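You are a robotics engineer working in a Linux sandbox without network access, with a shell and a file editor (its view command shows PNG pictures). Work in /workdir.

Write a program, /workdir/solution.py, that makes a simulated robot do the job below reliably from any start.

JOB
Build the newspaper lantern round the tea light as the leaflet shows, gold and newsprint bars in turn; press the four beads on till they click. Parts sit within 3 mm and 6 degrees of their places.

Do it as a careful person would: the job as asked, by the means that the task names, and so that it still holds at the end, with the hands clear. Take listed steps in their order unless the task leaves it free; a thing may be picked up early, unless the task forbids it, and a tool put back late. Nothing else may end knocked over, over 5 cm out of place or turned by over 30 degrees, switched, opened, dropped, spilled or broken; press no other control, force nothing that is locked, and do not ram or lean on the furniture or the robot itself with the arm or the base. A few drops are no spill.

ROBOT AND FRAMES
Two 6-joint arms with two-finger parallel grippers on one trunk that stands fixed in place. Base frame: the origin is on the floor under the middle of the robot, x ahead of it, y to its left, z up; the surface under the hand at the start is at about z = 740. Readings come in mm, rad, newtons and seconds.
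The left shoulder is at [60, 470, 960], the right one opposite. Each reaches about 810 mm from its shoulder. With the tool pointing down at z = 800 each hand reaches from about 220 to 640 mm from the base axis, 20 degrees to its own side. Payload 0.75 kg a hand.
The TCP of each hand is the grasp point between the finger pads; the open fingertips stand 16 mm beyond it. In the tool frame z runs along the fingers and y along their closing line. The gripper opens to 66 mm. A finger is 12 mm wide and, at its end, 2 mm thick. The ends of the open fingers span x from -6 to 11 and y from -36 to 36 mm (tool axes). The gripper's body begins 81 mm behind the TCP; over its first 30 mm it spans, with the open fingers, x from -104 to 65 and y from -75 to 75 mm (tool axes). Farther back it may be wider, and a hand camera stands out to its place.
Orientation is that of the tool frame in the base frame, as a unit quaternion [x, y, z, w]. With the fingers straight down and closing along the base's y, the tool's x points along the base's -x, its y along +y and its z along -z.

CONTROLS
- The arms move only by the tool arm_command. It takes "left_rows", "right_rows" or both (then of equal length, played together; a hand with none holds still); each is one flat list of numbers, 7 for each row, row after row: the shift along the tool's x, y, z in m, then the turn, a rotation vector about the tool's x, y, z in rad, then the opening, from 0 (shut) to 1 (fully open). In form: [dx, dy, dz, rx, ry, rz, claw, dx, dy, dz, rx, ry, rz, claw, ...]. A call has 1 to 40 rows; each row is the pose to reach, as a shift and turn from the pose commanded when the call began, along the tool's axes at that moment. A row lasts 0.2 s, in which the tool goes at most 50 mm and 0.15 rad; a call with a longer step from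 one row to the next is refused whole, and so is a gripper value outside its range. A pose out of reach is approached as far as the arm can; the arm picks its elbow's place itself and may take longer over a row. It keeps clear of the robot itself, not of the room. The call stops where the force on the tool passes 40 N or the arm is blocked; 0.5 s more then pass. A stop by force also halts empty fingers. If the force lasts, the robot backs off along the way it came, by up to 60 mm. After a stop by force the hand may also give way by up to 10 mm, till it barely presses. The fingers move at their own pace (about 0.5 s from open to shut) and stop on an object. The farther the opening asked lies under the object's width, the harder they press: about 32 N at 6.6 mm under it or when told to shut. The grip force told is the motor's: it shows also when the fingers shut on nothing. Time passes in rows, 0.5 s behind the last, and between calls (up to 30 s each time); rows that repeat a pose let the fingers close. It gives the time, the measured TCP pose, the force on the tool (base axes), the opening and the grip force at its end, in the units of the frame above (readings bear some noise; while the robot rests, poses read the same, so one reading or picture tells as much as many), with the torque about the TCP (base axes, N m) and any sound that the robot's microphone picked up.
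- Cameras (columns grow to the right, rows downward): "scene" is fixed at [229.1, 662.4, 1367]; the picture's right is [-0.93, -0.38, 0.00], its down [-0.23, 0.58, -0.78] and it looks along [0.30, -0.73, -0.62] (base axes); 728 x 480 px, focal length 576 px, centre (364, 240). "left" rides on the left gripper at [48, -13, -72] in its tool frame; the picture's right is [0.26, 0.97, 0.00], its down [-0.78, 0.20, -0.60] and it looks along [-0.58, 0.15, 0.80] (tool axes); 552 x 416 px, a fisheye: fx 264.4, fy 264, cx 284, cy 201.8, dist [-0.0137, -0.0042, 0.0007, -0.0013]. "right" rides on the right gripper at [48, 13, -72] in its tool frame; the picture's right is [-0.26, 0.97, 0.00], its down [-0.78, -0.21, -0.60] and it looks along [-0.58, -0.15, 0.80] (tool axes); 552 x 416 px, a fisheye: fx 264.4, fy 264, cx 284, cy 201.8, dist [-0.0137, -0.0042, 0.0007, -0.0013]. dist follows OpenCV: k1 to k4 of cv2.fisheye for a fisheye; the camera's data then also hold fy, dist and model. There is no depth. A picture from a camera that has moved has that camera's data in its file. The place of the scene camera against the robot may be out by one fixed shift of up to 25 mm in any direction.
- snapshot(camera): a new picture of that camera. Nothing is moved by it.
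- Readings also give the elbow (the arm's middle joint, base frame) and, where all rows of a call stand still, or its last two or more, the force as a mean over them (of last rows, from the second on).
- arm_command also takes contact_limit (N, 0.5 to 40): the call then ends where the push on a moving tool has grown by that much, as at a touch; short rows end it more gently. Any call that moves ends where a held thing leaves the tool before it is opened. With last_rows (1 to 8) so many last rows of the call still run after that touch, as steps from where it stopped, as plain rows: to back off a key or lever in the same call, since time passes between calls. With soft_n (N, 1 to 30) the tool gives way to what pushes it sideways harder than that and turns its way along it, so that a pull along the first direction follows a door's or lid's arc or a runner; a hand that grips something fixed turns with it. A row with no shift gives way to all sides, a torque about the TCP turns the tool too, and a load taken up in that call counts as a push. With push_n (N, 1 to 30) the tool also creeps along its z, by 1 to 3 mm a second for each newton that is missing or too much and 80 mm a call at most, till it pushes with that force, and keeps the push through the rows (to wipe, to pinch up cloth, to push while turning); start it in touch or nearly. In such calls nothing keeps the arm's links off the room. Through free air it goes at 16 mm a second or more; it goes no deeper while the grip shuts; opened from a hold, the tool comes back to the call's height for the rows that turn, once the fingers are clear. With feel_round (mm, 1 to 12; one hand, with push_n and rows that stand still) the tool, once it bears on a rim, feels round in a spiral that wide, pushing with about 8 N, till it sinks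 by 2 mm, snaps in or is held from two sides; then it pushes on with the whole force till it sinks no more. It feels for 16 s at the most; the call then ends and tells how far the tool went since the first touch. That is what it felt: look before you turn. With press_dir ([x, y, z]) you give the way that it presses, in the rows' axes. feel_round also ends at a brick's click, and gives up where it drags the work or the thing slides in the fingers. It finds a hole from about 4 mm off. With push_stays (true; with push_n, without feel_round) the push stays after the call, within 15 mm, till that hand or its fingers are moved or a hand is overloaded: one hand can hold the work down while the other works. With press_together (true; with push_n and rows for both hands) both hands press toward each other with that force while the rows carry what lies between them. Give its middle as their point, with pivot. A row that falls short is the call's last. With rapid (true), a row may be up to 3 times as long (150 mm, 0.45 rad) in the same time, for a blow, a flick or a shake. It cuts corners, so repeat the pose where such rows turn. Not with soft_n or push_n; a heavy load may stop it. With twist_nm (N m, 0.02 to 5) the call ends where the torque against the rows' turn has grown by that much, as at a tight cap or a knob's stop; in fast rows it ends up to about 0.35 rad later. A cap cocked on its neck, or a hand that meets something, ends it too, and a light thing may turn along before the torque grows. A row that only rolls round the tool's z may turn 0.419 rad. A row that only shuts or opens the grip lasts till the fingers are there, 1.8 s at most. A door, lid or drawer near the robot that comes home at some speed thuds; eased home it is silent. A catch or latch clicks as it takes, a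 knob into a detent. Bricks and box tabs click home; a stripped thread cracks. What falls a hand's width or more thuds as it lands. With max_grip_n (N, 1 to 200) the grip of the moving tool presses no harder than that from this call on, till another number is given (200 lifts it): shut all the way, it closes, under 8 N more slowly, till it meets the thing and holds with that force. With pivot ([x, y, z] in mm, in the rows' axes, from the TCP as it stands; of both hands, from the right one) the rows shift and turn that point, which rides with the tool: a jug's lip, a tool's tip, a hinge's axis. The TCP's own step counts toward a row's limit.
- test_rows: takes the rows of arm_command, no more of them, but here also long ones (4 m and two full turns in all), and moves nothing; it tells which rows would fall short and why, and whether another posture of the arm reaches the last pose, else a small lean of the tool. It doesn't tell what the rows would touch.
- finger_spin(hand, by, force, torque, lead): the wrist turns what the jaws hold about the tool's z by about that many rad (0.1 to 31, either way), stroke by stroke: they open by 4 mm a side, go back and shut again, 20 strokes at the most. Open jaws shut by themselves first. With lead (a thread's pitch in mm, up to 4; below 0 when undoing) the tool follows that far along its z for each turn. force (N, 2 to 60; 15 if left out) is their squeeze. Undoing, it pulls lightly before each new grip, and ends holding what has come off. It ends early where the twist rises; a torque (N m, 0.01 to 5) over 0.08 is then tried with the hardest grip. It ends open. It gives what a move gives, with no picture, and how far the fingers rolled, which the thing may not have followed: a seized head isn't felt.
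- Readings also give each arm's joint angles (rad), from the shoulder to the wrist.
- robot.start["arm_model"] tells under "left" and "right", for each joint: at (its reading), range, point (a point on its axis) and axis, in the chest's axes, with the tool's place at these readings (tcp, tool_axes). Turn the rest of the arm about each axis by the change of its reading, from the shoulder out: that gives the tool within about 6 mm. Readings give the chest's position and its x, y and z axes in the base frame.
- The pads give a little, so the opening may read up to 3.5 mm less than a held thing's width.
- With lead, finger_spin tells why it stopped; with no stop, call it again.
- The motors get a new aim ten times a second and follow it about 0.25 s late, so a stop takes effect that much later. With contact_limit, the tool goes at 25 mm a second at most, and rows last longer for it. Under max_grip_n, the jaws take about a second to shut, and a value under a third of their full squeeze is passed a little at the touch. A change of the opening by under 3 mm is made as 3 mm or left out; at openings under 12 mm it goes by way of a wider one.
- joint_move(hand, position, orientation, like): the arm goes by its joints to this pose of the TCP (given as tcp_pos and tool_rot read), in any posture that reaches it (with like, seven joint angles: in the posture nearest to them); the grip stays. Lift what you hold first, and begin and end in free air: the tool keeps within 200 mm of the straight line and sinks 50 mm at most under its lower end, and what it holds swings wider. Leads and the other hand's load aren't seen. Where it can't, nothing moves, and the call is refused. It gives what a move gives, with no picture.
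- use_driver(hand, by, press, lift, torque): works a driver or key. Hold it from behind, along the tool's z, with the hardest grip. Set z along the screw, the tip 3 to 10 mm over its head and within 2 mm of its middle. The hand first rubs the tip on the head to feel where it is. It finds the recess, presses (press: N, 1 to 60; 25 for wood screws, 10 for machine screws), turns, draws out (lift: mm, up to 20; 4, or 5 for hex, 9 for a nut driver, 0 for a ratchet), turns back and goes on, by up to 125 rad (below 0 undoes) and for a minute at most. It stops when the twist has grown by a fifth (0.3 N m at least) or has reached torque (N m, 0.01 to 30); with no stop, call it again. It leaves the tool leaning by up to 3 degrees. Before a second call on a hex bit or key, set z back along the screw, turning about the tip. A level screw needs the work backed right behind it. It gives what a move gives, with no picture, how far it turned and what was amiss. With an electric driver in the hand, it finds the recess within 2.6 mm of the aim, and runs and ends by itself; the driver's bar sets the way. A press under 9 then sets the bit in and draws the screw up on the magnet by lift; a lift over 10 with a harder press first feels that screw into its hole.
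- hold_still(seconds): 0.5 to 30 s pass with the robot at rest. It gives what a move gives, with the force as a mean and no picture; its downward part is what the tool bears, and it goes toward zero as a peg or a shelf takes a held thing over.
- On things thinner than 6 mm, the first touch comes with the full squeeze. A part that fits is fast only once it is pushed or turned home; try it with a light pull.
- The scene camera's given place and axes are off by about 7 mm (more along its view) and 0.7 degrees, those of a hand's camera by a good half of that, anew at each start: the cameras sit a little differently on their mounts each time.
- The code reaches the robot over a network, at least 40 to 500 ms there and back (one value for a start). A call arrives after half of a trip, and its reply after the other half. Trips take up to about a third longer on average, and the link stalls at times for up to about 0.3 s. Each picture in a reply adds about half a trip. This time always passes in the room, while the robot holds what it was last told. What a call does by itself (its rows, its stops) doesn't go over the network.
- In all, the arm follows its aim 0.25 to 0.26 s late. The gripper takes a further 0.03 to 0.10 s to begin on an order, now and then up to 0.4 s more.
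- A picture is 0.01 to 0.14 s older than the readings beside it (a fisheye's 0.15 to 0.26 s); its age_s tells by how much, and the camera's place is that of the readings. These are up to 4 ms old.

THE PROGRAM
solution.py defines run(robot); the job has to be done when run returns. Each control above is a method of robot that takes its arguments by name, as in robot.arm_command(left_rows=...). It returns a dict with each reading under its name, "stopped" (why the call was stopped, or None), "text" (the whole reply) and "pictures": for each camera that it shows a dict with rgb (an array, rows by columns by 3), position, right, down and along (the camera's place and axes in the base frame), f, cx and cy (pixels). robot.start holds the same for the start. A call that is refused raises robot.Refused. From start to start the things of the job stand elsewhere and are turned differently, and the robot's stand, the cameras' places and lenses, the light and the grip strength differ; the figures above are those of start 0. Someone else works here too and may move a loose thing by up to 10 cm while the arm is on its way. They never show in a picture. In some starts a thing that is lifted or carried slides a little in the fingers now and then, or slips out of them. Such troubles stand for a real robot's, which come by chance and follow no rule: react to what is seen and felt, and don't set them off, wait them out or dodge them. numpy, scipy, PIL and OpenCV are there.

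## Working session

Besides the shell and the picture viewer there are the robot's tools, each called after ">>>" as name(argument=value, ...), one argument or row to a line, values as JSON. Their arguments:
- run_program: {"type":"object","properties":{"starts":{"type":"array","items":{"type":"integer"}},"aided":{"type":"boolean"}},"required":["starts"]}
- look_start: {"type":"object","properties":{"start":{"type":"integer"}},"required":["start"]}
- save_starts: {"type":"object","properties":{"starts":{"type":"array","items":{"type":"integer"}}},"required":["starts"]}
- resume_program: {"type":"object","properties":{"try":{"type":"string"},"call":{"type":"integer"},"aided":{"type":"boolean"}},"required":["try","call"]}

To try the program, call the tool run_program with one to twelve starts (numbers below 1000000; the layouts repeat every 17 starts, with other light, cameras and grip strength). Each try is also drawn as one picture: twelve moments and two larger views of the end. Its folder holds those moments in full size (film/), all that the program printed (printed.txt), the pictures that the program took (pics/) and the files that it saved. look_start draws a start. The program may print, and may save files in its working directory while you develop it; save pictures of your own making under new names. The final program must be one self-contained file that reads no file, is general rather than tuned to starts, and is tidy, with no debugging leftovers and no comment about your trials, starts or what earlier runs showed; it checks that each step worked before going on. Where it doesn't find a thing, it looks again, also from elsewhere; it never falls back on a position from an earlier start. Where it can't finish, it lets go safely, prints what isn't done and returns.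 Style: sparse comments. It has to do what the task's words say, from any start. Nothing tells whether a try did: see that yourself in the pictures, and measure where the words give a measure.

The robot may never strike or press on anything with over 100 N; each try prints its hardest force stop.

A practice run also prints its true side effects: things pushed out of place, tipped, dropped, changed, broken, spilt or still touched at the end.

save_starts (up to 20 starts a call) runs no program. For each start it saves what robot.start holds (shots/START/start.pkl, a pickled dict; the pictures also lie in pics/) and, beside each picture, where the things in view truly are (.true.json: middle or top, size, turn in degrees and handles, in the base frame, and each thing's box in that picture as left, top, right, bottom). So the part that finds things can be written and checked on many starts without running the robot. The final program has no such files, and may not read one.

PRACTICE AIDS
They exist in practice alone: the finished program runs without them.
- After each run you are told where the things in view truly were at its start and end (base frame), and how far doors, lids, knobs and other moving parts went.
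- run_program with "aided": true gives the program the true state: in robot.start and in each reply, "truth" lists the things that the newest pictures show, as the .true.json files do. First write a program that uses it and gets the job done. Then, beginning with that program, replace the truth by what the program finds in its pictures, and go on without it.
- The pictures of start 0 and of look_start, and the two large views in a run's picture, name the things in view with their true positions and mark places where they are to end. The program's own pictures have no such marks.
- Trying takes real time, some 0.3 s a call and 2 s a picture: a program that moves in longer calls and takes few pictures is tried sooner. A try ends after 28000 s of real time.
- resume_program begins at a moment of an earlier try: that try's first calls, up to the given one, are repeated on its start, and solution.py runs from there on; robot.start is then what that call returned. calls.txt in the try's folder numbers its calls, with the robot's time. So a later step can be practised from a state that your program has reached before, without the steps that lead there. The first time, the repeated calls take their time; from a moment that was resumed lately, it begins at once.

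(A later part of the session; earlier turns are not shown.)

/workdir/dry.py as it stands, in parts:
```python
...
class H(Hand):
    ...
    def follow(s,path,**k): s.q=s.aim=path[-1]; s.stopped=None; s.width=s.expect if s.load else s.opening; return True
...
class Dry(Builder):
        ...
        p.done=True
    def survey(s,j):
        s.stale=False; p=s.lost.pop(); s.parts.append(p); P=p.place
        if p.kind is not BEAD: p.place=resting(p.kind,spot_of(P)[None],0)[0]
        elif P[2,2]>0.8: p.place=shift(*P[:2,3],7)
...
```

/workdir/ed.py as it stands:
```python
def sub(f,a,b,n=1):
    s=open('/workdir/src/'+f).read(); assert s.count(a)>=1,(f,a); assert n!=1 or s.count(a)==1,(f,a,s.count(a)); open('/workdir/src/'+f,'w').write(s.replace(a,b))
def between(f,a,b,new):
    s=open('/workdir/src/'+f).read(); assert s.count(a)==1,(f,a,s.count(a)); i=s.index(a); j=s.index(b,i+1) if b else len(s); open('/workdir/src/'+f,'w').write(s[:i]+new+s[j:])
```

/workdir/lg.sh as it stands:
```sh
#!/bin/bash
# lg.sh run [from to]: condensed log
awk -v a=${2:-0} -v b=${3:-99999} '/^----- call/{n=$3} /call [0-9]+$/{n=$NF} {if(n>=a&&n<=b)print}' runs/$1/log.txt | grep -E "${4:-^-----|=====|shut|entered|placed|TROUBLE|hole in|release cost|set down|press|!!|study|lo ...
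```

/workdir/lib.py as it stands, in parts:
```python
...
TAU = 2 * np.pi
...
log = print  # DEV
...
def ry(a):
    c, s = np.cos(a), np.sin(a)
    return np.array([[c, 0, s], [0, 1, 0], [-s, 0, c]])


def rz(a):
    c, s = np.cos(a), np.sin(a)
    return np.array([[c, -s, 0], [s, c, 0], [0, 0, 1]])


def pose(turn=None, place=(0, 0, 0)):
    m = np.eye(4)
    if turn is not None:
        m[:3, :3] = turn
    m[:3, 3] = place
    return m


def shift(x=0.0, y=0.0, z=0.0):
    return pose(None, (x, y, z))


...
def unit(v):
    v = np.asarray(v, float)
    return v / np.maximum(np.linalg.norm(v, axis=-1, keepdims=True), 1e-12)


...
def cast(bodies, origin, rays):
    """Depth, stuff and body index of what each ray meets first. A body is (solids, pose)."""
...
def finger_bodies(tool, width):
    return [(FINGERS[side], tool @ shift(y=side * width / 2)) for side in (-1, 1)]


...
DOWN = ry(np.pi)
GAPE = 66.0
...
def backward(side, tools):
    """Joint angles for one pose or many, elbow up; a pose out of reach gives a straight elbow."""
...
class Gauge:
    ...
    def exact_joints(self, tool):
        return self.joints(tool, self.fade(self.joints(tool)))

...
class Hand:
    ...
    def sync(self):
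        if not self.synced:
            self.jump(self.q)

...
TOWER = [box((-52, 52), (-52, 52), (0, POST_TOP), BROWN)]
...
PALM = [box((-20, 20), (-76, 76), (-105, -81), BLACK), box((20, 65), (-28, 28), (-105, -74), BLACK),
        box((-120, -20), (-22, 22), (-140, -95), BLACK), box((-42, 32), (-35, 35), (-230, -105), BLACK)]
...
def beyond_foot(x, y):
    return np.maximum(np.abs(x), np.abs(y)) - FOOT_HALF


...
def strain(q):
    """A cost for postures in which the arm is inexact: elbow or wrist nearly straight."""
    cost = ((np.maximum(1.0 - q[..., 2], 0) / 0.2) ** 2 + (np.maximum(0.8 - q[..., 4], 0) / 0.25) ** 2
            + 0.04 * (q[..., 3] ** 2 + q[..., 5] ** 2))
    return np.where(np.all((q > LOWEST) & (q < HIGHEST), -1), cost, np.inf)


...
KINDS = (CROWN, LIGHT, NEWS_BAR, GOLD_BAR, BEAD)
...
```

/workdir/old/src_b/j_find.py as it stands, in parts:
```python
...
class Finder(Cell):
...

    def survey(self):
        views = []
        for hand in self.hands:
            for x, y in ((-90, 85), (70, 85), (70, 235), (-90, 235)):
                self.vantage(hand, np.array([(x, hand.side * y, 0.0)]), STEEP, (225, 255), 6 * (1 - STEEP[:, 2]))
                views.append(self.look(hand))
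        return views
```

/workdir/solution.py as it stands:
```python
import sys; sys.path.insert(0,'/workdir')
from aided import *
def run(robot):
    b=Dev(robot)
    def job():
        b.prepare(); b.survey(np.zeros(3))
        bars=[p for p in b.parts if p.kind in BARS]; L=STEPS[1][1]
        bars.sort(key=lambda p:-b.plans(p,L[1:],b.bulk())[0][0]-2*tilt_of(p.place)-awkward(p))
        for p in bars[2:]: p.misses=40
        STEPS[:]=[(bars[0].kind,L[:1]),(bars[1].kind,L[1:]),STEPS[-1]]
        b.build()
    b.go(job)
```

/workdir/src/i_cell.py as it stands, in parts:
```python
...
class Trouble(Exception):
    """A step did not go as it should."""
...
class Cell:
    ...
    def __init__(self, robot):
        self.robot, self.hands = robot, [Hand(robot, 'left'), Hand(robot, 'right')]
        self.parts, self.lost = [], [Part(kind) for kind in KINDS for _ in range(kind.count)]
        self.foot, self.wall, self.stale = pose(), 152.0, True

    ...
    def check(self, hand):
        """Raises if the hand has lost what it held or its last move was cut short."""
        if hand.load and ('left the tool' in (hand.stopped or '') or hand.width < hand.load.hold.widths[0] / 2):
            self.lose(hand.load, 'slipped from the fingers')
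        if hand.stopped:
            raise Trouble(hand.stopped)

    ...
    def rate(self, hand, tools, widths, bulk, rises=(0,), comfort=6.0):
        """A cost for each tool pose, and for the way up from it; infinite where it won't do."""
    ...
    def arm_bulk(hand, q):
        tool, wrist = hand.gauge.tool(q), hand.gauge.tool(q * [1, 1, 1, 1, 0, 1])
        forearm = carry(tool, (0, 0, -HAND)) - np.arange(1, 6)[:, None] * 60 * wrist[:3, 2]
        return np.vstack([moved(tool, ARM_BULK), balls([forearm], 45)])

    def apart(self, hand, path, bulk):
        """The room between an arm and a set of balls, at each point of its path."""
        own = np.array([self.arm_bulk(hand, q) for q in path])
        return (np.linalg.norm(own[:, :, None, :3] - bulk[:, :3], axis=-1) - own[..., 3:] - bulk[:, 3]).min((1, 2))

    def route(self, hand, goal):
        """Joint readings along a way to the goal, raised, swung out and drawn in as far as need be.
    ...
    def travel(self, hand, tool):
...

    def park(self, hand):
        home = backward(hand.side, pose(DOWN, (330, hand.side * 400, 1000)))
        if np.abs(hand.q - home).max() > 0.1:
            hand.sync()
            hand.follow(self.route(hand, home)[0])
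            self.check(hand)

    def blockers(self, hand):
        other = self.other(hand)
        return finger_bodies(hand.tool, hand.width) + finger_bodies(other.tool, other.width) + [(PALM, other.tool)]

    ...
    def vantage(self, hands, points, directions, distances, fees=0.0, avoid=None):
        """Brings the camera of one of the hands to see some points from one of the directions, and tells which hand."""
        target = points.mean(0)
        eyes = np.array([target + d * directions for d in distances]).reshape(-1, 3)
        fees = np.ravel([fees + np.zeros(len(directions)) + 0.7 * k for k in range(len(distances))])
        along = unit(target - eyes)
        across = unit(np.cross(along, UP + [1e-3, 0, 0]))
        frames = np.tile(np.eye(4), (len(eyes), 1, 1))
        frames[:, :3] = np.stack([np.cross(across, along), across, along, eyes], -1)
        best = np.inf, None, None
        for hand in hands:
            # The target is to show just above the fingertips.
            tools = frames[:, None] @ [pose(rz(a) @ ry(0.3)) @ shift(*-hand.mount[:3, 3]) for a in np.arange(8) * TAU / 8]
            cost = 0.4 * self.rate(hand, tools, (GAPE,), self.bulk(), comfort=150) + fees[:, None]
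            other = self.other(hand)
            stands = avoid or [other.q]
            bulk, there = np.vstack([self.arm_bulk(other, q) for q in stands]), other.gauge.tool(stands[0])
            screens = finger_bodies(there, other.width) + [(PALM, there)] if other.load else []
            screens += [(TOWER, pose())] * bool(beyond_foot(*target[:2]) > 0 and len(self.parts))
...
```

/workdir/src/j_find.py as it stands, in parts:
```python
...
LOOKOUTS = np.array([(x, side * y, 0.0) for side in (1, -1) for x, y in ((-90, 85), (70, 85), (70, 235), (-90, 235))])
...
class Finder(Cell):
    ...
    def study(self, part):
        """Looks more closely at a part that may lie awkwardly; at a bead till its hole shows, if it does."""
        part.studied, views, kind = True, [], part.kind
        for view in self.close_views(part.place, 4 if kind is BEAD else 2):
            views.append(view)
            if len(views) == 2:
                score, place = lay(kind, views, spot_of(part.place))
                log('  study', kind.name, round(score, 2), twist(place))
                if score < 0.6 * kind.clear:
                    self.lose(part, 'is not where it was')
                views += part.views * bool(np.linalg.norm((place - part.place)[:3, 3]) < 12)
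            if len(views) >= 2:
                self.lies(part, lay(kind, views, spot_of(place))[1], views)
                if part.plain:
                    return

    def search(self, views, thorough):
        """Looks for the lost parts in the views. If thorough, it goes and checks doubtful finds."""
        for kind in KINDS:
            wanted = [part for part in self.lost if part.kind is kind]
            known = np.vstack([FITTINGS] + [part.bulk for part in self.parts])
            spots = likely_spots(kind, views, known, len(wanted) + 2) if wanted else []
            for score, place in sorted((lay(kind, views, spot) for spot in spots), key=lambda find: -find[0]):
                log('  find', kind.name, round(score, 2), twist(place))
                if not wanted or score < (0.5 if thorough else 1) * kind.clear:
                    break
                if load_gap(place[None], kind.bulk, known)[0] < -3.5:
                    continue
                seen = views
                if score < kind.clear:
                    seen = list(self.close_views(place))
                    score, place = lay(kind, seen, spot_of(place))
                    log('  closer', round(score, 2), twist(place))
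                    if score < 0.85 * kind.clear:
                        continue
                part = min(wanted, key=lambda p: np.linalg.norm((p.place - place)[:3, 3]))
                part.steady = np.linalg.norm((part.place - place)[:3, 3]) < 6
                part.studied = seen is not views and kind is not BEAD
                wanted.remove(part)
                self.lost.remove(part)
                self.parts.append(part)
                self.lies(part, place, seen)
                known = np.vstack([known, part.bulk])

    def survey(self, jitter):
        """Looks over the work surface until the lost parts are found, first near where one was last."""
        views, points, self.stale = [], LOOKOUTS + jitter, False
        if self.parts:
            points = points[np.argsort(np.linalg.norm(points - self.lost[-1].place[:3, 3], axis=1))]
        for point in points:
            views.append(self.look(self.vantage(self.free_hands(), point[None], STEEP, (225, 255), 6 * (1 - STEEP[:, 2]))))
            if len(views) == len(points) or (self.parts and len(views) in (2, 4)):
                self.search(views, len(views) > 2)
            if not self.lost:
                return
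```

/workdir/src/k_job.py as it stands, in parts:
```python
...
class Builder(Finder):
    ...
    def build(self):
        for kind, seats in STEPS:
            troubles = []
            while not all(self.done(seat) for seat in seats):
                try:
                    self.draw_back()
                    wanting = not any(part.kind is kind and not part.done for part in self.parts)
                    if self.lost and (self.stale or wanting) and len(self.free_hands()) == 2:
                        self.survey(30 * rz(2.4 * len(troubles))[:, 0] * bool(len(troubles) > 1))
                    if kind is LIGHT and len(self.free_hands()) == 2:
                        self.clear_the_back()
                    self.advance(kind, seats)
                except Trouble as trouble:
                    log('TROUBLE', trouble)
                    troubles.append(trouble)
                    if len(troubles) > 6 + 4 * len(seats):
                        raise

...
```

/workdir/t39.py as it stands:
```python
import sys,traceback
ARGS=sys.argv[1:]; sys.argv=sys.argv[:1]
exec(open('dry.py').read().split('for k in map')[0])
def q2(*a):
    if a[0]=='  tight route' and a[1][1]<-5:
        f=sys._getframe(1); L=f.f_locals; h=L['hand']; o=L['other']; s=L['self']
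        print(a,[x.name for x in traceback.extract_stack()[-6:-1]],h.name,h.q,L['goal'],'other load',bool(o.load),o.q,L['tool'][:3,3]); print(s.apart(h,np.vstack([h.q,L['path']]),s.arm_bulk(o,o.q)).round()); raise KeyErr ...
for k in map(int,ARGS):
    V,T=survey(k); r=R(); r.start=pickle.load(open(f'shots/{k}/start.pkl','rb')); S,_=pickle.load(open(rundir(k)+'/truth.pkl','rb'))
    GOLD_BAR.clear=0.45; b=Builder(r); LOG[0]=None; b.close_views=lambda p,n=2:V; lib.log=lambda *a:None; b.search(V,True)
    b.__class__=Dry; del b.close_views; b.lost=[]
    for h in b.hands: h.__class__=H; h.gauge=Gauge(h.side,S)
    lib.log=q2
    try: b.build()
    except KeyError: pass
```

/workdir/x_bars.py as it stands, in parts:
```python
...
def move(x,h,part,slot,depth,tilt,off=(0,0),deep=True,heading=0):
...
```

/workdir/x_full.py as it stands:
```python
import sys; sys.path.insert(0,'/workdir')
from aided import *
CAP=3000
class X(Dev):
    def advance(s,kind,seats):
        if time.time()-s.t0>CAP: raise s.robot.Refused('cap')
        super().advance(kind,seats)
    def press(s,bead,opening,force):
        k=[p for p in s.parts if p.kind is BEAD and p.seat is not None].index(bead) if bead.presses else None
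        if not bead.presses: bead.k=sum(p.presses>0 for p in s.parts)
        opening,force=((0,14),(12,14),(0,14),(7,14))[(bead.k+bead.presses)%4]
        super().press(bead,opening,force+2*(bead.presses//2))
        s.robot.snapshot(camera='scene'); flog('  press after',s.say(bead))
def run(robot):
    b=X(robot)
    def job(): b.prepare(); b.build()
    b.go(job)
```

```bash
cd /workdir && python - <<'EOF'
from ed import *
between('i_cell.py',"        best = np.inf, None, None\n        for hand in hands:",None,'''        options = [(np.inf, None, None)] * 5
        for hand in hands:
            # The target is to show just above the fingertips.
            tools = frames[:, None] @ [pose(rz(a) @ ry(0.3)) @ shift(*-hand.mount[:3, 3]) for a in np.arange(8) * TAU / 8]
            cost = 0.4 * self.rate(hand, tools, (GAPE,), self.bulk(), comfort=150) + fees[:, None]
            other = self.other(hand)
            stands = avoid or [other.q]
            bulk, there = np.vstack([self.arm_bulk(other, q) for q in stands]), other.gauge.tool(stands[0])
            screens = finger_bodies(there, other.width) + [(PALM, there)] if other.load else []
            screens += [(TOWER, pose())] * bool(beyond_foot(*target[:2]) > 0 and self.parts)
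            for i, j in zip(*np.unravel_index(np.argsort(cost, None), cost.shape)):
                if cost[i, j] >= options[-1][0]:
                    break
                hidden = cast(screens, eyes[i], unit(points - eyes[i]))[0] < np.linalg.norm(points - eyes[i], axis=1) - 3
                q = hand.gauge.exact_joints(tools[i, j])
                room = self.apart(hand, [q], bulk)[0] if other.load else np.inf
                if strain(q) < np.inf and room > 8:
                    total = cost[i, j] + 6 * hidden.mean() + 0.1 * np.abs(q - hand.q).max() + max(1.5 - room / 30, 0)
                    options = sorted(options + [(total, hand, tools[i, j])], key=first)[:-1]
        for need, (cost, hand, tool) in product((-5, -20), options):
            if hand and (not self.other(hand).load or self.route(hand, hand.gauge.exact_joints(tool))[1].min() > need):
                log('  vantage', hand.name, round(cost, 2), hand.gauge.exact_joints(tool))
                hand.opening = GAPE
                if np.abs(hand.gauge.exact_joints(tool) - hand.q).max() > 0.1:
                    self.travel(hand, tool)
                return hand
        if any(self.other(hand).load and self.park(hand) for hand in hands):
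            return self.vantage(hands, points, directions, distances, fees[:len(directions)], avoid)
        raise Trouble('there is no view of the work')
''')
sub('i_cell.py','''    def park(self, hand):
        home = backward(hand.side, pose(DOWN, (330, hand.side * 400, 1000)))
        if np.abs(hand.q - home).max() > 0.1:
            hand.sync()
            hand.follow(self.route(hand, home)[0])
            self.check(hand)
''','''    def park(self, hand):
        """Takes a hand out of the way, and tells whether it had to move."""
        home = backward(hand.side, pose(DOWN, (330, hand.side * 400, 1000)))
        if np.abs(hand.q - home).max() < 0.1:
            return False
        hand.sync()
        hand.follow(self.route(hand, home)[0])
        self.check(hand)
        return True
''')
sub('j_find.py',"if score < 0.6 * kind.clear:","if score < 0.5 * kind.clear:")
sub('j_find.py',"""        for kind in KINDS:
            wanted =""","""        enough = max(0.85 - 0.15 * self.in_vain, 0.55)
        for kind in KINDS:
            wanted =""")
sub('j_find.py',"(0.5 if thorough else 1) * kind.clear","(enough - 0.35 if thorough else 1) * kind.clear")
sub('j_find.py',"if score < 0.85 * kind.clear:","if score < enough * kind.clear:")
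sub('j_find.py',"def survey(self, jitter):","def survey(self):")
sub('j_find.py',"views, points, self.stale = [], LOOKOUTS + jitter, False","views, points, self.stale = [], LOOKOUTS + 30 * rz(2.4 * self.in_vain)[:, 0] * bool(self.in_vain), False")
sub('j_find.py',"""            if not self.lost:
                return
""","""            if not self.lost:
                break
        self.in_vain = self.in_vain + 1 if self.lost else 0
""")
sub('i_cell.py',"self.foot, self.wall, self.stale = pose(), 152.0, True","self.foot, self.wall, self.stale, self.in_vain = pose(), 152.0, True, 0")
sub('k_job.py',"self.survey(30 * rz(2.4 * len(troubles))[:, 0] * bool(len(troubles) > 1))","self.survey()")
EOF
sed -i 's/def survey(s,j)/def survey(s)/; s/b.search(V,True)/b.in_vain=2; b.search(V,True)/' dry.py t39.py; python build.py; (python t39.py 7 8 1 3 > d1.txt 2>&1 &); python t39.py 10 12 14 5; sleep 15; cat d1.txt
```

```text
('  tight route', array([ 55.  , -10.43])) ['advance', 'thread', 'watch', 'vantage', 'travel'] left [ 0.25 -0.24  2.03  0.    1.35  0.25] [ 1.33  0.41  2.18 -2.49  0.87  0.38] other load True [ 0.96  0.74  1.11 -0.22  1.62 -0.58] [-138.22  114.15  158.09]
[289. 296. 299. 304. 309. 309. 300. 290. 279. 267. 254. 240. 225. 209. 192. 176. 161. 146. 135. 126.  90.  51.  23.  14.  18.]
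('  tight route', array([55., -7.])) ['advance', 'thread', 'watch', 'vantage', 'travel'] left [ 0.25 -0.24  2.03  0.    1.35  0.25] [ 1.46  0.51  1.71 -1.5   0.97 -1.03] other load True [ 0.86  0.77  0.99  0.    1.37 -0.71] [-174.79   33.14  179.64]
[266. 271. 274. 265. 251. 238. 227. 216. 206. 197. 190. 183. 177. 172. 167. 163. 151. 130. 100.  68.  41.  27.  35.  18.  29.]
('  tight route', array([55.  , -7.56])) ['advance', 'thread', 'watch', 'vantage', 'travel'] left [ 0.25 -0.24  2.03  0.    1.35  0.25] [ 1.45  0.51  1.71 -1.5   0.97 -1.03] other load True [ 0.86  0.77  0.99  0.    1.37 -0.71] [-174.51   32.6   179.68]
[266. 271. 274. 265. 251. 238. 226. 216. 206. 197. 190. 183. 177. 171. 167. 163. 150. 129. 100.  68.  41.  27.  35.  17.  29.]
```

```bash
cd /workdir && cp x_full.py solution.py
```

```text
(no output)
```

>>> run_program(
  starts=[14,11,13,8],
  aided=true,
)

```text
start 14: the program ran to its end; ended at 1169 s after 688 calls; force stops 1, the hardest at 40 N; side effects: none; picture: runs/025_start14/film.png
truly, at the start (base frame, mm): battery tea light middle [560.0, -98.0, 770.0], turned 133.0 degrees; gold bar middle [322.0, -31.0, 759.0], turned 100.0 degrees; gold bar middle [363.0, -265.0, 759.0], turned 0.0 degrees; newsprint bar middle [363.0, 95.0, 759.0], turned 0.0 degrees; newsprint bar middle [331.0, -116.0, 759.0], turned -178.0 degrees; gold bar middle [363.0, 145.0, 759.0], turned 0.0 degrees; gold bar middle [363.0, -165.0, 759.0], turned 0.0 degrees; newsprint bar middle [375.0, 230.0, 756.0], turned 95.0 degrees; newsprint bar middle [346.0, -214.0, 759.0], turned 176.0 degrees; bangle crown middle [538.0, -213.0, 756.0], turned 98.0 degrees; top bead middle [448.0, -274.0, 760.0], turned 1.0 degrees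; top bead middle [368.0, -54.0, 760.0], turned -62.0 degrees; top bead middle [415.0, -325.0, 760.0], turned -83.0 degrees; top bead middle [368.0, -332.0, 760.0], turned 73.0 degrees; lantern foot middle [458.0, -60.0, 797.0], turned -90.0 degrees; blue work board middle [438.0, -60.0, 751.0], turned -90.0 degrees
truly, at the end (base frame, mm): battery tea light middle [459.0, -59.0, 788.0], turned -179.0 degrees; gold bar middle [368.0, 14.0, 759.0], turned 56.0 degrees; gold bar middle [418.0, -58.0, 791.0], turned 90.0 degrees; newsprint bar middle [364.0, 96.0, 759.0], turned 0.0 degrees; newsprint bar middle [332.0, -115.0, 759.0], turned -178.0 degrees; gold bar middle [418.0, -58.0, 777.0], turned 90.0 degrees; gold bar middle [416.0, -182.0, 759.0], turned -31.0 degrees; newsprint bar middle [376.0, 232.0, 756.0], turned 95.0 degrees; newsprint bar middle [347.0, -213.0, 759.0], turned 176.0 degrees; bangle crown middle [539.0, -212.0, 756.0], turned 98.0 degrees; top bead middle [449.0, -273.0, 760.0], turned 1.0 degrees; top bead middle [369.0, -53.0, 760.0], turned -62.0 degrees; top bead middle [416.0, -324.0, 760.0], turned -83.0 degrees; top bead middle [369.0, -331.0, 760.0], turned 73.0 degrees; lantern foot middle [459.0, -59.0, 797.0], turned -90.0 degrees; blue work board middle [439.0, -59.0, 751.0], turned -90.0 degrees
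GAVE UP a gold bar is not as it should be in the fingers sim 1169 real 2226 ['gold bar slipped from the fingers @131', 'gold bar is not where it was @144', 'gold bar was set down @263', 'gold bar was set down @326', 'gold bar was set down @428', 'gold bar did not stay in its place @482', 'gold bar slipped from the fingers @578', 'gold bar was set down @687']

start 11: the program ran to its end; ended at 1803 s after 935 calls; force stops 2, the hardest at 73 N; side effects: none; picture: runs/025_start11/film.png
truly, at the start (base frame, mm): battery tea light middle [334.0, -115.0, 770.0], turned -108.0 degrees; gold bar middle [330.0, -4.0, 759.0], turned 26.0 degrees; gold bar middle [579.0, -355.0, 756.0], turned 101.0 degrees; newsprint bar middle [363.0, 95.0, 759.0], turned 0.0 degrees; newsprint bar middle [363.0, -215.0, 759.0], turned 0.0 degrees; gold bar middle [363.0, 145.0, 759.0], turned 0.0 degrees; gold bar middle [513.0, -161.0, 759.0], turned -173.0 degrees; newsprint bar middle [562.0, -77.0, 759.0], turned -113.0 degrees; newsprint bar middle [330.0, -334.0, 758.0], turned 76.0 degrees; bangle crown middle [540.0, 92.0, 756.0], turned 174.0 degrees; top bead middle [615.0, -240.0, 748.0], turned 168.0 degrees; top bead middle [418.0, -320.0, 760.0], turned 130.0 degrees; top bead middle [286.0, -129.0, 748.0], turned -110.0 degrees; top bead middle [409.0, -153.0, 760.0], turned 86.0 degrees; lantern foot middle [458.0, -60.0, 797.0], turned -90.0 degrees; blue work board middle [438.0, -60.0, 751.0], turned -90.0 degrees
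truly, at the end (base frame, mm): battery tea light middle [458.0, -60.0, 788.0], turned -55.0 degrees; gold bar middle [417.0, -59.0, 777.0], turned 90.0 degrees; gold bar middle [501.0, -60.0, 777.0], turned 90.0 degrees; newsprint bar middle [459.0, -19.0, 791.0], turned 180.0 degrees; newsprint bar middle [459.0, -102.0, 791.0], turned 0.0 degrees; gold bar middle [418.0, -60.0, 805.0], turned 90.0 degrees; gold bar middle [500.0, -61.0, 805.0], turned -90.0 degrees; newsprint bar middle [459.0, -18.0, 819.0], turned 180.0 degrees; newsprint bar middle [458.0, -103.0, 819.0], turned 180.0 degrees; bangle crown middle [459.0, -60.0, 830.0], turned 179.0 degrees; top bead middle [465.0, -189.0, 761.0], turned -74.0 degrees; top bead middle [360.0, 41.0, 761.0], turned 98.0 degrees; top bead middle [416.0, -102.0, 843.0], turned -86.0 degrees; top bead middle [362.0, -161.0, 760.0], turned -21.0 degrees; lantern foot middle [459.0, -60.0, 797.0], turned -90.0 degrees; blue work board middle [438.0, -60.0, 751.0], turned -90.0 degrees
GAVE UP cap sim 1803 real 3015 ['bead was not caught @464', 'bead was not caught @504', 'bead is not where it was @511', 'bead is not where it was @519', 'bead is not where it was @528', 'bead was set down @661', 'bead was set down @706', 'bead was set down @759', 'bead was set down @797', 'bead was set down @842', 'bead was set down @885', 'bead was set down @927']

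start 13: the program ran to its end; ended at 1743 s after 883 calls; force stops 1, the hardest at 40 N; side effects: none; picture: runs/025_start13/film.png
truly, at the start (base frame, mm): battery tea light middle [483.0, -274.0, 770.0], turned -103.0 degrees; gold bar middle [413.0, 95.0, 759.0], turned 0.0 degrees; gold bar middle [450.0, -203.0, 759.0], turned -178.0 degrees; newsprint bar middle [573.0, 107.0, 759.0], turned -163.0 degrees; newsprint bar middle [579.0, -214.0, 759.0], turned 81.0 degrees; gold bar middle [389.0, 166.0, 759.0], turned -152.0 degrees; gold bar middle [423.0, -113.0, 759.0], turned 173.0 degrees; newsprint bar middle [403.0, 276.0, 756.0], turned 29.0 degrees; newsprint bar middle [578.0, -314.0, 750.0], turned 179.0 degrees; bangle crown middle [573.0, 251.0, 756.0], turned -111.0 degrees; top bead middle [560.0, -117.0, 760.0], turned -35.0 degrees; top bead middle [433.0, -275.0, 760.0], turned 47.0 degrees; top bead middle [416.0, -12.0, 760.0], turned -97.0 degrees; top bead middle [381.0, -240.0, 760.0], turned 74.0 degrees; lantern foot middle [508.0, -10.0, 797.0], turned -90.0 degrees; blue work board middle [488.0, -10.0, 751.0], turned -90.0 degrees
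truly, at the end (base frame, mm): battery tea light middle [508.0, -9.0, 788.0], turned 122.0 degrees; gold bar middle [466.0, -10.0, 805.0], turned -90.0 degrees; gold bar middle [550.0, -10.0, 805.0], turned -90.0 degrees; newsprint bar middle [508.0, 32.0, 791.0], turned 180.0 degrees; newsprint bar middle [508.0, -52.0, 791.0], turned 0.0 degrees; gold bar middle [467.0, -9.0, 777.0], turned -90.0 degrees; gold bar middle [550.0, -10.0, 777.0], turned -90.0 degrees; newsprint bar middle [508.0, 32.0, 819.0], turned 180.0 degrees; newsprint bar middle [508.0, -52.0, 819.0], turned 0.0 degrees; bangle crown middle [508.0, -10.0, 830.0], turned -90.0 degrees; top bead middle [420.0, 66.0, 760.0], turned 81.0 degrees; top bead middle [466.0, -52.0, 843.0], turned -136.0 degrees; top bead middle [460.0, 114.0, 760.0], turned -99.0 degrees; top bead middle [381.0, -240.0, 760.0], turned 74.0 degrees
GAVE UP cap sim 1743 real 3150 ['newsprint bar was set down @383', 'bead was set down @482', 'bead was set down @514', 'bead was set down @547', 'bead was set down @578', 'bead was set down @609', 'bead was set down @640', 'bead was set down @735', 'bead was set down @823', 'bead was set down @881']

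start 8: the program ran to its end; ended at 1783 s after 819 calls; force stops 1, the hardest at 43 N; side effects: none; picture: runs/025_start8/film.png
truly, at the start (base frame, mm): battery tea light middle [568.0, -209.0, 770.0], turned -47.0 degrees; gold bar middle [363.0, 95.0, 759.0], turned 0.0 degrees; gold bar middle [363.0, -215.0, 759.0], turned 0.0 degrees; newsprint bar middle [381.0, 156.0, 759.0], turned -173.0 degrees; newsprint bar middle [363.0, -165.0, 759.0], turned 0.0 degrees; gold bar middle [384.0, 202.0, 759.0], turned -4.0 degrees; gold bar middle [365.0, -105.0, 759.0], turned 167.0 degrees; newsprint bar middle [333.0, -9.0, 759.0], turned -46.0 degrees; newsprint bar middle [554.0, -298.0, 747.0], turned -176.0 degrees; bangle crown middle [529.0, 163.0, 756.0], turned 86.0 degrees; top bead middle [471.0, -275.0, 760.0], turned -148.0 degrees; top bead middle [431.0, -255.0, 760.0], turned -67.0 degrees; top bead middle [372.0, -260.0, 760.0], turned -163.0 degrees; top bead middle [602.0, -43.0, 748.0], turned -30.0 degrees; lantern foot middle [458.0, -10.0, 797.0], turned -90.0 degrees; blue work board middle [438.0, -10.0, 751.0], turned -90.0 degrees
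truly, at the end (base frame, mm): battery tea light middle [459.0, -9.0, 788.0], turned -32.0 degrees; gold bar middle [417.0, -10.0, 777.0], turned 90.0 degrees; gold bar middle [500.0, -9.0, 777.0], turned -90.0 degrees; newsprint bar middle [458.0, 33.0, 791.0], turned 0.0 degrees; newsprint bar middle [459.0, -51.0, 791.0], turned 0.0 degrees; gold bar middle [500.0, -9.0, 805.0], turned 90.0 degrees; gold bar middle [417.0, -9.0, 805.0], turned -90.0 degrees; newsprint bar middle [459.0, -51.0, 819.0], turned 0.0 degrees; newsprint bar middle [458.0, 32.0, 819.0], turned 0.0 degrees; bangle crown middle [458.0, -9.0, 830.0], turned 0.0 degrees; top bead middle [417.0, -52.0, 843.0], turned -87.0 degrees; top bead middle [363.0, -12.0, 760.0], turned 58.0 degrees; top bead middle [501.0, -51.0, 843.0], turned 29.0 degrees; top bead middle [361.0, 94.0, 761.0], turned 99.0 degrees
GAVE UP cap sim 1783 real 3046 ['newsprint bar was set down @209', 'newsprint bar was set down @395', 'bead was set down @496', 'bead was set down @578', 'bead was set down @609', 'bead was set down @641', 'bead was set down @756', 'bead was set down @811']
```

```bash
cd /workdir; ./lg.sh 025_start13 440 740 '^-----|=====|shut|entered|placed|TROUBLE|hole|release cost|set down|press|!!|study|lose|confirm|closer|lies|centred' | cut -c1-140 | head -120
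```

```text
 entered 0.25 8.4 17.0
----- call 449 sim 753 real 1325
 placed 1.6 1.68
----- call 451 sim 753 real 1328
 study bead 0.75 [ -75.42 -265.64 7. 0. 0. 0. ]
 hole 0.0 [-0.43 -0.84 0.34]
 lies bead [ -75.4 -265.59 7.63] yaw 0 tilt 0 TRUE [ -75. -265. 8.] yaw 47 tilt 0
 hole 0.0 [ 0.5 0.86 -0.08]
 lies bead [ -75.47 -265.46 7.6 ] yaw 0 tilt 0 TRUE [ -75. -265. 8.] yaw 47 tilt 0
 hole 0.0 [-0.92 -0.13 -0.38]
 lies bead [ -75.32 -265.55 7.61] yaw 0 tilt 0 TRUE [ -75. -265. 8.] yaw 47 tilt 0
===== bead 1.2 right 0 [ -75.32 -265.55 7.61 0. 0. 0. ] [-0.12 0.43 -2.97 0.14 -0.11 1.83]
 shut 16.8 [-0.29 -0.47 0.28 -0.34 0.09 -0.05]
 hole 0.74 [ 0.07 -0.05 1. ]
 hole in tool [ 0.22 -0.14 0.96] expected [0.15 0. 0.99]
 release cost inf
 set down 2.5 [ -95. -100. 6.77 -0.11 0.18 1.66]
 lose TRUE [ -92. -101. 8.] yaw -29 tilt 0
TROUBLE a bead was set down
 hole 0.0 [0.92 0.25 0.31]
 lies bead [ -92.39 -100.7 7.05] yaw 0 tilt 0 TRUE [ -92. -101. 8.] yaw -29 tilt 0
----- call 486 sim 839 real 1446
 study bead 0.66 [-91.59 -99. 7. 0. 0. 0. ]
 hole 0.0 [0.78 0.55 0.31]
 lies bead [ -92.33 -100.42 7.46] yaw 0 tilt 0 TRUE [ -92. -101. 8.] yaw -29 tilt 0
 hole 0.0 [0.98 0.19 0.04]
 lies bead [ -92.53 -100.42 7.5 ] yaw 0 tilt 0 TRUE [ -92. -101. 8.] yaw -29 tilt 0
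 hole 0.0 [-0.73 -0.64 -0.22]
 lies bead [ -92.41 -100.13 7.5 ] yaw 0 tilt 0 TRUE [ -92. -101. 8.] yaw -29 tilt 0
===== bead 1.1 right 0 [ -92.41 -100.13 7.5 0. 0. 0. ] [ 0.32 0.32 -2.97 0.06 -0.14 0.78]
 shut 16.0 [-0.87 -0.81 0.62 0.22 0.27 0.35]
 hole 0.74 [ 0.07 -0.05 1. ]
 hole in tool [ 0.21 -0.18 0.96] expected [ 0.15 -0. 0.99]
 release cost inf
 set down 2.4 [ -95. -100. 6.85 -0.13 0.21 1.9 ]
 lose TRUE [ -94. -100. 8.] yaw -41 tilt 0
TROUBLE a bead was set down
 hole 0.0 [0.88 0.37 0.3 ]
 lies bead [ -94.49 -100.51 7.05] yaw 0 tilt 0 TRUE [ -94. -100. 8.] yaw -41 tilt 0
----- call 518 sim 924 real 1579
 study bead 0.67 [-93.69 -98.81 7. 0. 0. 0. ]
 hole 0.0 [0.88 0.37 0.3 ]
 lies bead [ -94.37 -100.03 7.32] yaw 0 tilt 0 TRUE [ -94. -100. 8.] yaw -41 tilt 0
 hole 0.0 [0.98 0.19 0.04]
 lies bead [ -94.62 -100.18 7.59] yaw 0 tilt 0 TRUE [ -94. -100. 8.] yaw -41 tilt 0
 hole 0.0 [-0.69 -0.67 -0.26]
 lies bead [-94.44 -99.78 7.5 ] yaw 0 tilt 0 TRUE [ -94. -100. 8.] yaw -41 tilt 0
===== bead 1.1 right 0 [-94.44 -99.78 7.5 0. 0. 0. ] [ 0.32 0.32 -2.97 0.06 -0.14 0.78]
 shut 16.8 [ 1.67 0.66 -0.76 -0. 0.11 -0.08]
 hole 0.74 [0.03 0. 1. ]
 hole in tool [0.21 0.07 0.98] expected [0.15 0. 0.99]
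 release cost inf
 set down 2.5 [ -95. -100. 6.53 -0. 0.13 -0.12]
 lose TRUE [ -93. -100. 8.] yaw -55 tilt 0
TROUBLE a bead was set down
 hole 0.0 [0.78 0.55 0.31]
 lies bead [-93.09 -99.88 7.24] yaw 0 tilt 0 TRUE [ -93. -100. 8.] yaw -55 tilt 0
----- call 551 sim 1005 real 1678
 study bead 0.68 [-92.29 -99.88 7. 0. 0. 0. ]
 hole 0.0 [0.78 0.55 0.31]
 lies bead [-93.14 -99.83 7.42] yaw 0 tilt 0 TRUE [ -93. -100. 8.] yaw -55 tilt 0
 hole 0.0 [0.98 0.19 0.04]
 lies bead [-93.44 -99.88 7.61] yaw 0 tilt 0 TRUE [ -93. -100. 8.] yaw -55 tilt 0
 hole 0.0 [-0.68 -0.71 -0.2 ]
 lies bead [-93.32 -99.62 7.51] yaw 0 tilt 0 TRUE [ -93. -100. 8.] yaw -55 tilt 0
===== bead 1.1 right 0 [-93.32 -99.62 7.51 0. 0. 0. ] [ 0.32 0.32 -2.97 0.06 -0.14 0.78]
 shut 16.0 [-0.12 -0.8 0.57 0.19 0.36 0.14]
 hole 0.74 [ 0.11 -0.11 0.99]
 hole in tool [ 0.27 -0.2 0.94] expected [ 0.16 -0. 0.99]
 release cost inf
 set down 2.7 [ -95. -100. 6.85 -0.12 0.19 1.21]
 lose TRUE [ -94. -101. 8.] yaw -109 tilt 0
TROUBLE a bead was set down
 hole 0.0 [0.78 0.55 0.31]
 lies bead [ -93.83 -100.11 6.95] yaw 0 tilt 0 TRUE [ -94. -101. 8.] yaw -109 tilt 0
----- call 582 sim 1082 real 1786
 study bead 0.66 [-93.03 -99.21 7. 0. 0. 0. ]
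 hole 0.0 [0.78 0.55 0.31]
 lies bead [ -93.95 -100.04 7.49] yaw 0 tilt 0 TRUE [ -94. -101. 8.] yaw -109 tilt 0
 hole 0.0 [0.98 0.19 0.04]
 lies bead [ -94.21 -100.14 7.77] yaw 0 tilt 0 TRUE [ -94. -101. 8.] yaw -109 tilt 0
 hole 0.0 [-0.73 -0.64 -0.22]
 lies bead [-94.03 -99.91 7.63] yaw 0 tilt 0 TRUE [ -94. -101. 8.] yaw -109 tilt 0
===== bead 1.1 right 0 [-94.03 -99.91 7.63 0. 0. 0. ] [ 0.32 0.32 -2.97 0.06 -0.14 0.78]
 shut 16.4 [-2.03 -0.69 -0.45 -0.06 0.28 0.06]
 hole 0.74 [ 0.01 -0.06 1. ]
 hole in tool [ 0.18 -0.2 0.96] expected [0.15 0. 0.99]
 release cost inf
 set down 2.9 [ -95. -100. 7.07 -0.09 0.32 2.18]
 lose TRUE [ -93. -101. 8.] yaw -120 tilt 0
TROUBLE a bead was set down
 hole 0.0 [0.88 0.37 0.3 ]
 lies bead [ -93.35 -100.99 7.23] yaw 0 tilt 0 TRUE [ -93. -101. 8.] yaw -120 tilt 0
----- call 613 sim 1162 real 1879
 study bead 0.66 [ -92.55 -100.19 7. 0. 0. 0. ]
 hole 0.0 [0.88 0.37 0.3 ]
 lies bead [ -93.35 -100.92 7.6 ] yaw 0 tilt 0 TRUE [ -93. -101. 8.] yaw -120 tilt 0
 hole 0.0 [0.98 0.19 0.04]
 lies bead [ -93.47 -101.07 7.92] yaw 0 tilt 0 TRUE [ -93. -101. 8.] yaw -120 tilt 0
 hole 0.0 [-0.73 -0.64 -0.22]
 lies bead [ -93.31 -100.84 7.78] yaw 0 tilt 0 TRUE [ -93. -101. 8.] yaw -120 tilt 0
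===== bead 1.1 right 0 [ -93.31 -100.84 7.78 0. 0. 0. ] [ 0.32 0.32 -2.97 0.06 -0.14 0.78]
 shut 16.0 [ 0.13 -0.72 -0.73 0.03 0.22 0. ]
 hole 0.74 [ 0.04 -0.17 0.98]
 hole in tool [ 0.09 -0.27 0.96] expected [ 0.15 -0. 0.99]
 release cost inf
 set down 4.4 [ -95. -100. 7.14 -0.11 0.42 3. ]
 lose TRUE [ -93. -102. 8.] yaw -129 tilt 0
TROUBLE a bead was set down
 hole 0.0 [0.88 0.37 0.3 ]
 lies bead [ -93.21 -101.24 7.1 ] yaw 0 tilt 0 TRUE [ -93. -102. 8.] yaw -129 tilt 0
----- call 644 sim 1236 real 1992
 study bead 0.66 [-92.41 -99.54 7. 0. 0. 0. ]
 hole 0.0 [0.88 0.37 0.3 ]
 lies bead [ -93.15 -101.01 7.45] yaw 0 tilt 0 TRUE [ -93. -102. 8.] yaw -129 tilt 0
 hole 0.0 [0.98 0.19 0.04]
 lies bead [ -93.29 -101.26 7.87] yaw 0 tilt 0 TRUE [ -93. -102. 8.] yaw -129 tilt 0
 hole 0.0 [-0.68 -0.71 -0.2 ]
 lies bead [ -93.11 -100.96 7.71] yaw 0 tilt 0 TRUE [ -93. -102. 8.] yaw -129 tilt 0
===== bead 1.1 right 0 [ -93.11 -100.96 7.71 0. 0. 0. ] [ 0.32 0.32 -2.97 0.06 -0.14 0.78]
```

```bash
cd /workdir && ./lg.sh 025_start14 0 500 '^-----|=====|shut|entered|placed|TROUBLE|release cost|set down|!!|study|lose|confirm|closer|tight' | cut -c1-150 | head -90
```

```text
----- call 24 sim 31 real 60
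 study tea light 0.63 [103.7 -41.3 0. 0. 0. 0. ]
===== tea light 1.4 right 0 [103.7 -40.5 0. 0. 0. 0. ] [ 0. 0. 8.91 0.37 0.28 -1.81]
 shut 35.7 [-0.82 1.13 0.42 0.06 -0.14 0.31]
 release cost 0.2
 entered 0.93 2.91 4.5
 entered 0.69 0.84 4.5
----- call 91 sim 146 real 226
 placed 0.78 0.0
----- call 93 sim 146 real 228
===== gold bar 0.1 right 0 [ -94.3 -104.8 7. 0. 0. 0. ] [ 0. 0. -5. 0. -0. 0.]
 !! 104 arm_command stopped in row 1 (right hand): the force on the tool passed its limit at 40 N (the readings are from after the stop); the commande
 shut 8.7 [ 0.33 1.34 1.99 0.22 0.74 -0.07]
 release cost 0.0
 entered 1.51 66.05 73.0
----- call 124 sim 205 real 335
 placed 2.79 5.49
 lose TRUE [-41. 1. 25.] yaw 90 tilt 0
TROUBLE a gold bar slipped from the fingers
----- call 141 sim 240 real 379
===== gold bar 0.1 right 0 [-41.5 1.3 25. -0. 0. 1.58] [ 0. 0. -5. 0. -0. 0.]
 confirm 0.59 [-41.5 2.1 25. -0. 0. 1.53]
 lose TRUE [-41. 1. 25.] yaw 90 tilt 0
TROUBLE a gold bar is not where it was
----- call 154 sim 279 real 431
===== gold bar 0.1 right 0 [-41.5 0.8 25. -0. 0. 1.58] [ 0. 0. -5. 0. -0. 0.]
 confirm 0.66 [-42.3 1.7 25. -0. 0. 1.55]
 shut 4.9 [-1.44 -0.18 -0.96 -1. -0.11 -0.11]
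 release cost 0.0
 entered 5.79 50.69 73.0
TROUBLE a gold bar is not as it should be in the fingers
----- call 208 sim 371 real 651
 release cost 0.6
 tight route [55. -4.78]
 entered 6.96 84.0 73.0
TROUBLE a gold bar is not as it should be in the fingers
----- call 257 sim 451 real 878
 release cost inf
 set down 3.5 [ -45. -125. 13.83 0.04 0.11 2.64]
 lose TRUE [ -37. -124. 7.] yaw 154 tilt 0
TROUBLE a gold bar was set down
----- call 267 sim 469 real 908
===== gold bar 0.1 right 0 [-136.8 29.7 7. -0. 0. 1.74] [ 0. 0. -5. 0. -0. 0.]
 shut 4.9 [ 2.51 -1.29 2.73 -1.53 0.36 -0.42]
 release cost 0.0
TROUBLE a gold bar is not as it should be in the fingers
----- call 296 sim 522 real 998
 release cost 0.0
TROUBLE a gold bar is not as it should be in the fingers
----- call 319 sim 555 real 1072
 release cost 0.0
 set down 2.4 [-95. 75. 7.67 -0.09 -0.05 1.01]
 lose TRUE [-91. 73. 7.] yaw 56 tilt 0
TROUBLE a gold bar was set down
----- call 331 sim 586 real 1109
===== gold bar 1.7 right 0 [ -95.2 -204.8 7. -0. 0. 0.01] [ 0. 0. -3.55 0. 0.3 0. ]
 shut 4.9 [-0.87 -0. 1.41 0.59 1.41 -0. ]
 release cost 1.4
 entered 3.31 76.51 73.0
 entered 2.59 74.21 73.0
TROUBLE a gold bar is not as it should be in the fingers
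----- call 417 sim 708 real 1371
 release cost 1.2
TROUBLE a gold bar is not as it should be in the fingers
----- call 422 sim 714 real 1381
 release cost 1.1
 set down 4.6 [ -70. -200. 8.75 0.07 -0.02 0.45]
 lose TRUE [ -67. -200. 7.] yaw 26 tilt 0
TROUBLE a gold bar was set down
----- call 432 sim 732 real 1404
===== gold bar 1.9 left 0 [-95.2 206. 7. -0. 0. 0.01] [ 0. 0. -2.65 0. 0.5 0. ]
 shut 4.9 [ 0.68 -0.94 0.29 0.05 0.42 -0.54]
 release cost 1.2
 entered 2.2 50.44 73.0
----- call 474 sim 800 real 1587
 placed 6.83 8.28
 lose TRUE [-42. 6. 34.] yaw 86 tilt 5
TROUBLE a gold bar did not stay in its place
 closer 0.31 [-50.4 9.5 28. 1.28 1.09 1.09]
```

```bash
cd /workdir && head -14 runs/025_start14/log.txt | cut -c1-150; ./lg.sh 025_start14 93 124 'look|fit|TRUE|settle|shut|!!|offset|vantage|confirm|entered' | cut -c1-140 | head -90
```

```text
calibrate [ 4.42 -2.93  0.47 -0.    0.    0.01] 0.6
  look left [-9.85 24.53 -2.02  4.43  1.67  2.99] 0.99 170
calibrate [ 0.59 -2.9   3.03  0.    0.    0.  ] 0.61
  look right [  5.   -24.01  -5.45  -1.97  -0.29  -0.47] 0.95 125
  vantage left 0.38 [0.86 0.73 1.04 0.14 1.48 0.72]
  look left [ 1.45 -0.06 -0.72 -0.42  0.08 -0.33] 0.96 224
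  vantage left 0.54 [0.68 0.78 1.   0.25 1.08 2.02]
  look left [ 6.02 -1.82  2.19 -1.13  0.57  0.12] 0.81 278
  vantage left 0.43 [0.36 0.75 1.06 0.37 1.38 1.77]
  look left [ 2.31 -3.31  1.6   0.38 -0.08 -0.22] 0.89 108
  vantage left 0.42 [0.69 0.48 1.46 0.1  1.4  1.35]
  look left [-0.85 -1.43  0.28  0.22 -0.19 -0.3 ] 0.98 90
  vantage right 0.4 [0.58 0.48 1.54 0.28 1.31 0.46]
  look right [ 0.79 -7.86  0.83 -0.44 -0.51  0.65] 0.82 186
 [ 0.13 -1.29 17.12] TRUE [-1. -1. 18.] yaw 178 tilt 0 call 93
 look right [ 0.31 1.02 -3.37 -0.16 -0.55 0.07] 0.94 110
 fit gold bar [-0.98 -0.92 -0.01 -0.02 0. 0.05] 0.82 105
 [ -95.28 -105.72 6.99] TRUE [ -95. -105. 7.] yaw 0 tilt 0 call 95
 settle [1.25 0.57 1.86]
 settle [0.85 0.43 1.87]
 settle [ 1.56 -1.37 1.91]
 look right [-0.03 -0.03 0.03 -0.02 -0. -0.05] 0.62 21
 fit gold bar [ 0.81 1.58 -0. -0. 0. -0.46] 0.65 98
 [ -94.46 -104.14 6.99] TRUE [ -95. -105. 7.] yaw 0 tilt 0 call 99
 settle [1.68 0.99 1.77]
 settle [-0.97 -1.48 1.89]
 settle [ 1.05 -1.54 1.96]
 look right [ 0.13 -0.03 -0.01 -0.01 0. -0.02] 0.64 23
 fit gold bar [ 0.05 -0.4 0.01 0.01 0.01 0.05] 0.65 101
 [ -94.42 -104.54 6.99] TRUE [ -95. -105. 7.] yaw 0 tilt 0 call 103
 !! 104 arm_command stopped in row 1 (right hand): the force on the tool passed its limit at 40 N (the readings are from after the stop); th
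 shut 8.7 [ 0.33 1.34 1.99 0.22 0.74 -0.07]
 vantage left 4.34 [ 1.45 0.51 1.7 -1.58 0.99 -1.12]
 look left [ 0.63 1.26 0.19 -0.13 -0.28 0.27] 0.99 247
 look right [ 0.19 -1.01 1.16 -0.21 0.04 -0.19] 0.94 231
 fit gold bar [ 0.5 -0.29 2.3 0.14 -1.41 -0.21] 0.76 96
 [-37.7 0.16 129.61] TRUE [-39. 0. 130.] yaw 90 tilt 2 call 112
 settle [ 4.35 -2.45 15.95]
 settle [ 1.71 -1.76 11.08]
 settle [0.69 0.63 9.55]
 settle [-0.15 -1.18 2.27]
 look left [ 0.22 0.13 0.01 0.01 -0.02 0. ] 0.97 205
 look right [ 0.19 -0.19 -0.05 -0.04 0.04 -0.03] 0.92 206
 fit gold bar [ 0.03 0.1 0.53 0.08 2.25 -0.57] 0.73 86
 [-42.35 -0.03 104.59] TRUE [-43. 0. 105.] yaw 90 tilt 1 call 118
 fit gold bar [ 0.03 0.11 0.53 0.08 2.24 -0.56] 0.73 86
 [-42.35 -0.03 104.59] TRUE [-43. 0. 105.] yaw 90 tilt 1 call 118
 fit gold bar [ 0.03 0.1 0.53 0.08 2.26 -0.57] 0.73 86
 [-42.35 -0.03 104.59] TRUE [-43. 0. 105.] yaw 90 tilt 1 call 118
 fit gold bar [ 0.02 0.1 0.53 0.08 2.24 -0.57] 0.73 86
 [-42.35 -0.04 104.59] TRUE [-43. 0. 105.] yaw 90 tilt 1 call 118
 offset [ 0.9 81.34]
 look left [ 0.13 0.08 -0.03 0.01 -0.02 0. ] 0.98 196
 look right [ 0.04 -0. 0.03 -0.02 0.02 -0.03] 0.93 226
 fit gold bar [-0.31 0.06 0.01 -0.07 -0.41 -0.31] 0.8 99
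 [-41.33 0.79 90.79] TRUE [-42. 1. 91.] yaw 90 tilt 2 call 121
 entered 1.51 66.05 73.0
 look left [-0.04 0.25 0.14 -0.01 -0.01 0.03] 0.96 232
 look right [0.62 0.9 0.51 0.16 0.02 0.07] 0.94 239
 fit gold bar [-0.17 0.3 -3.26 -0.04 -0.41 -0.12] 0.56 69
```

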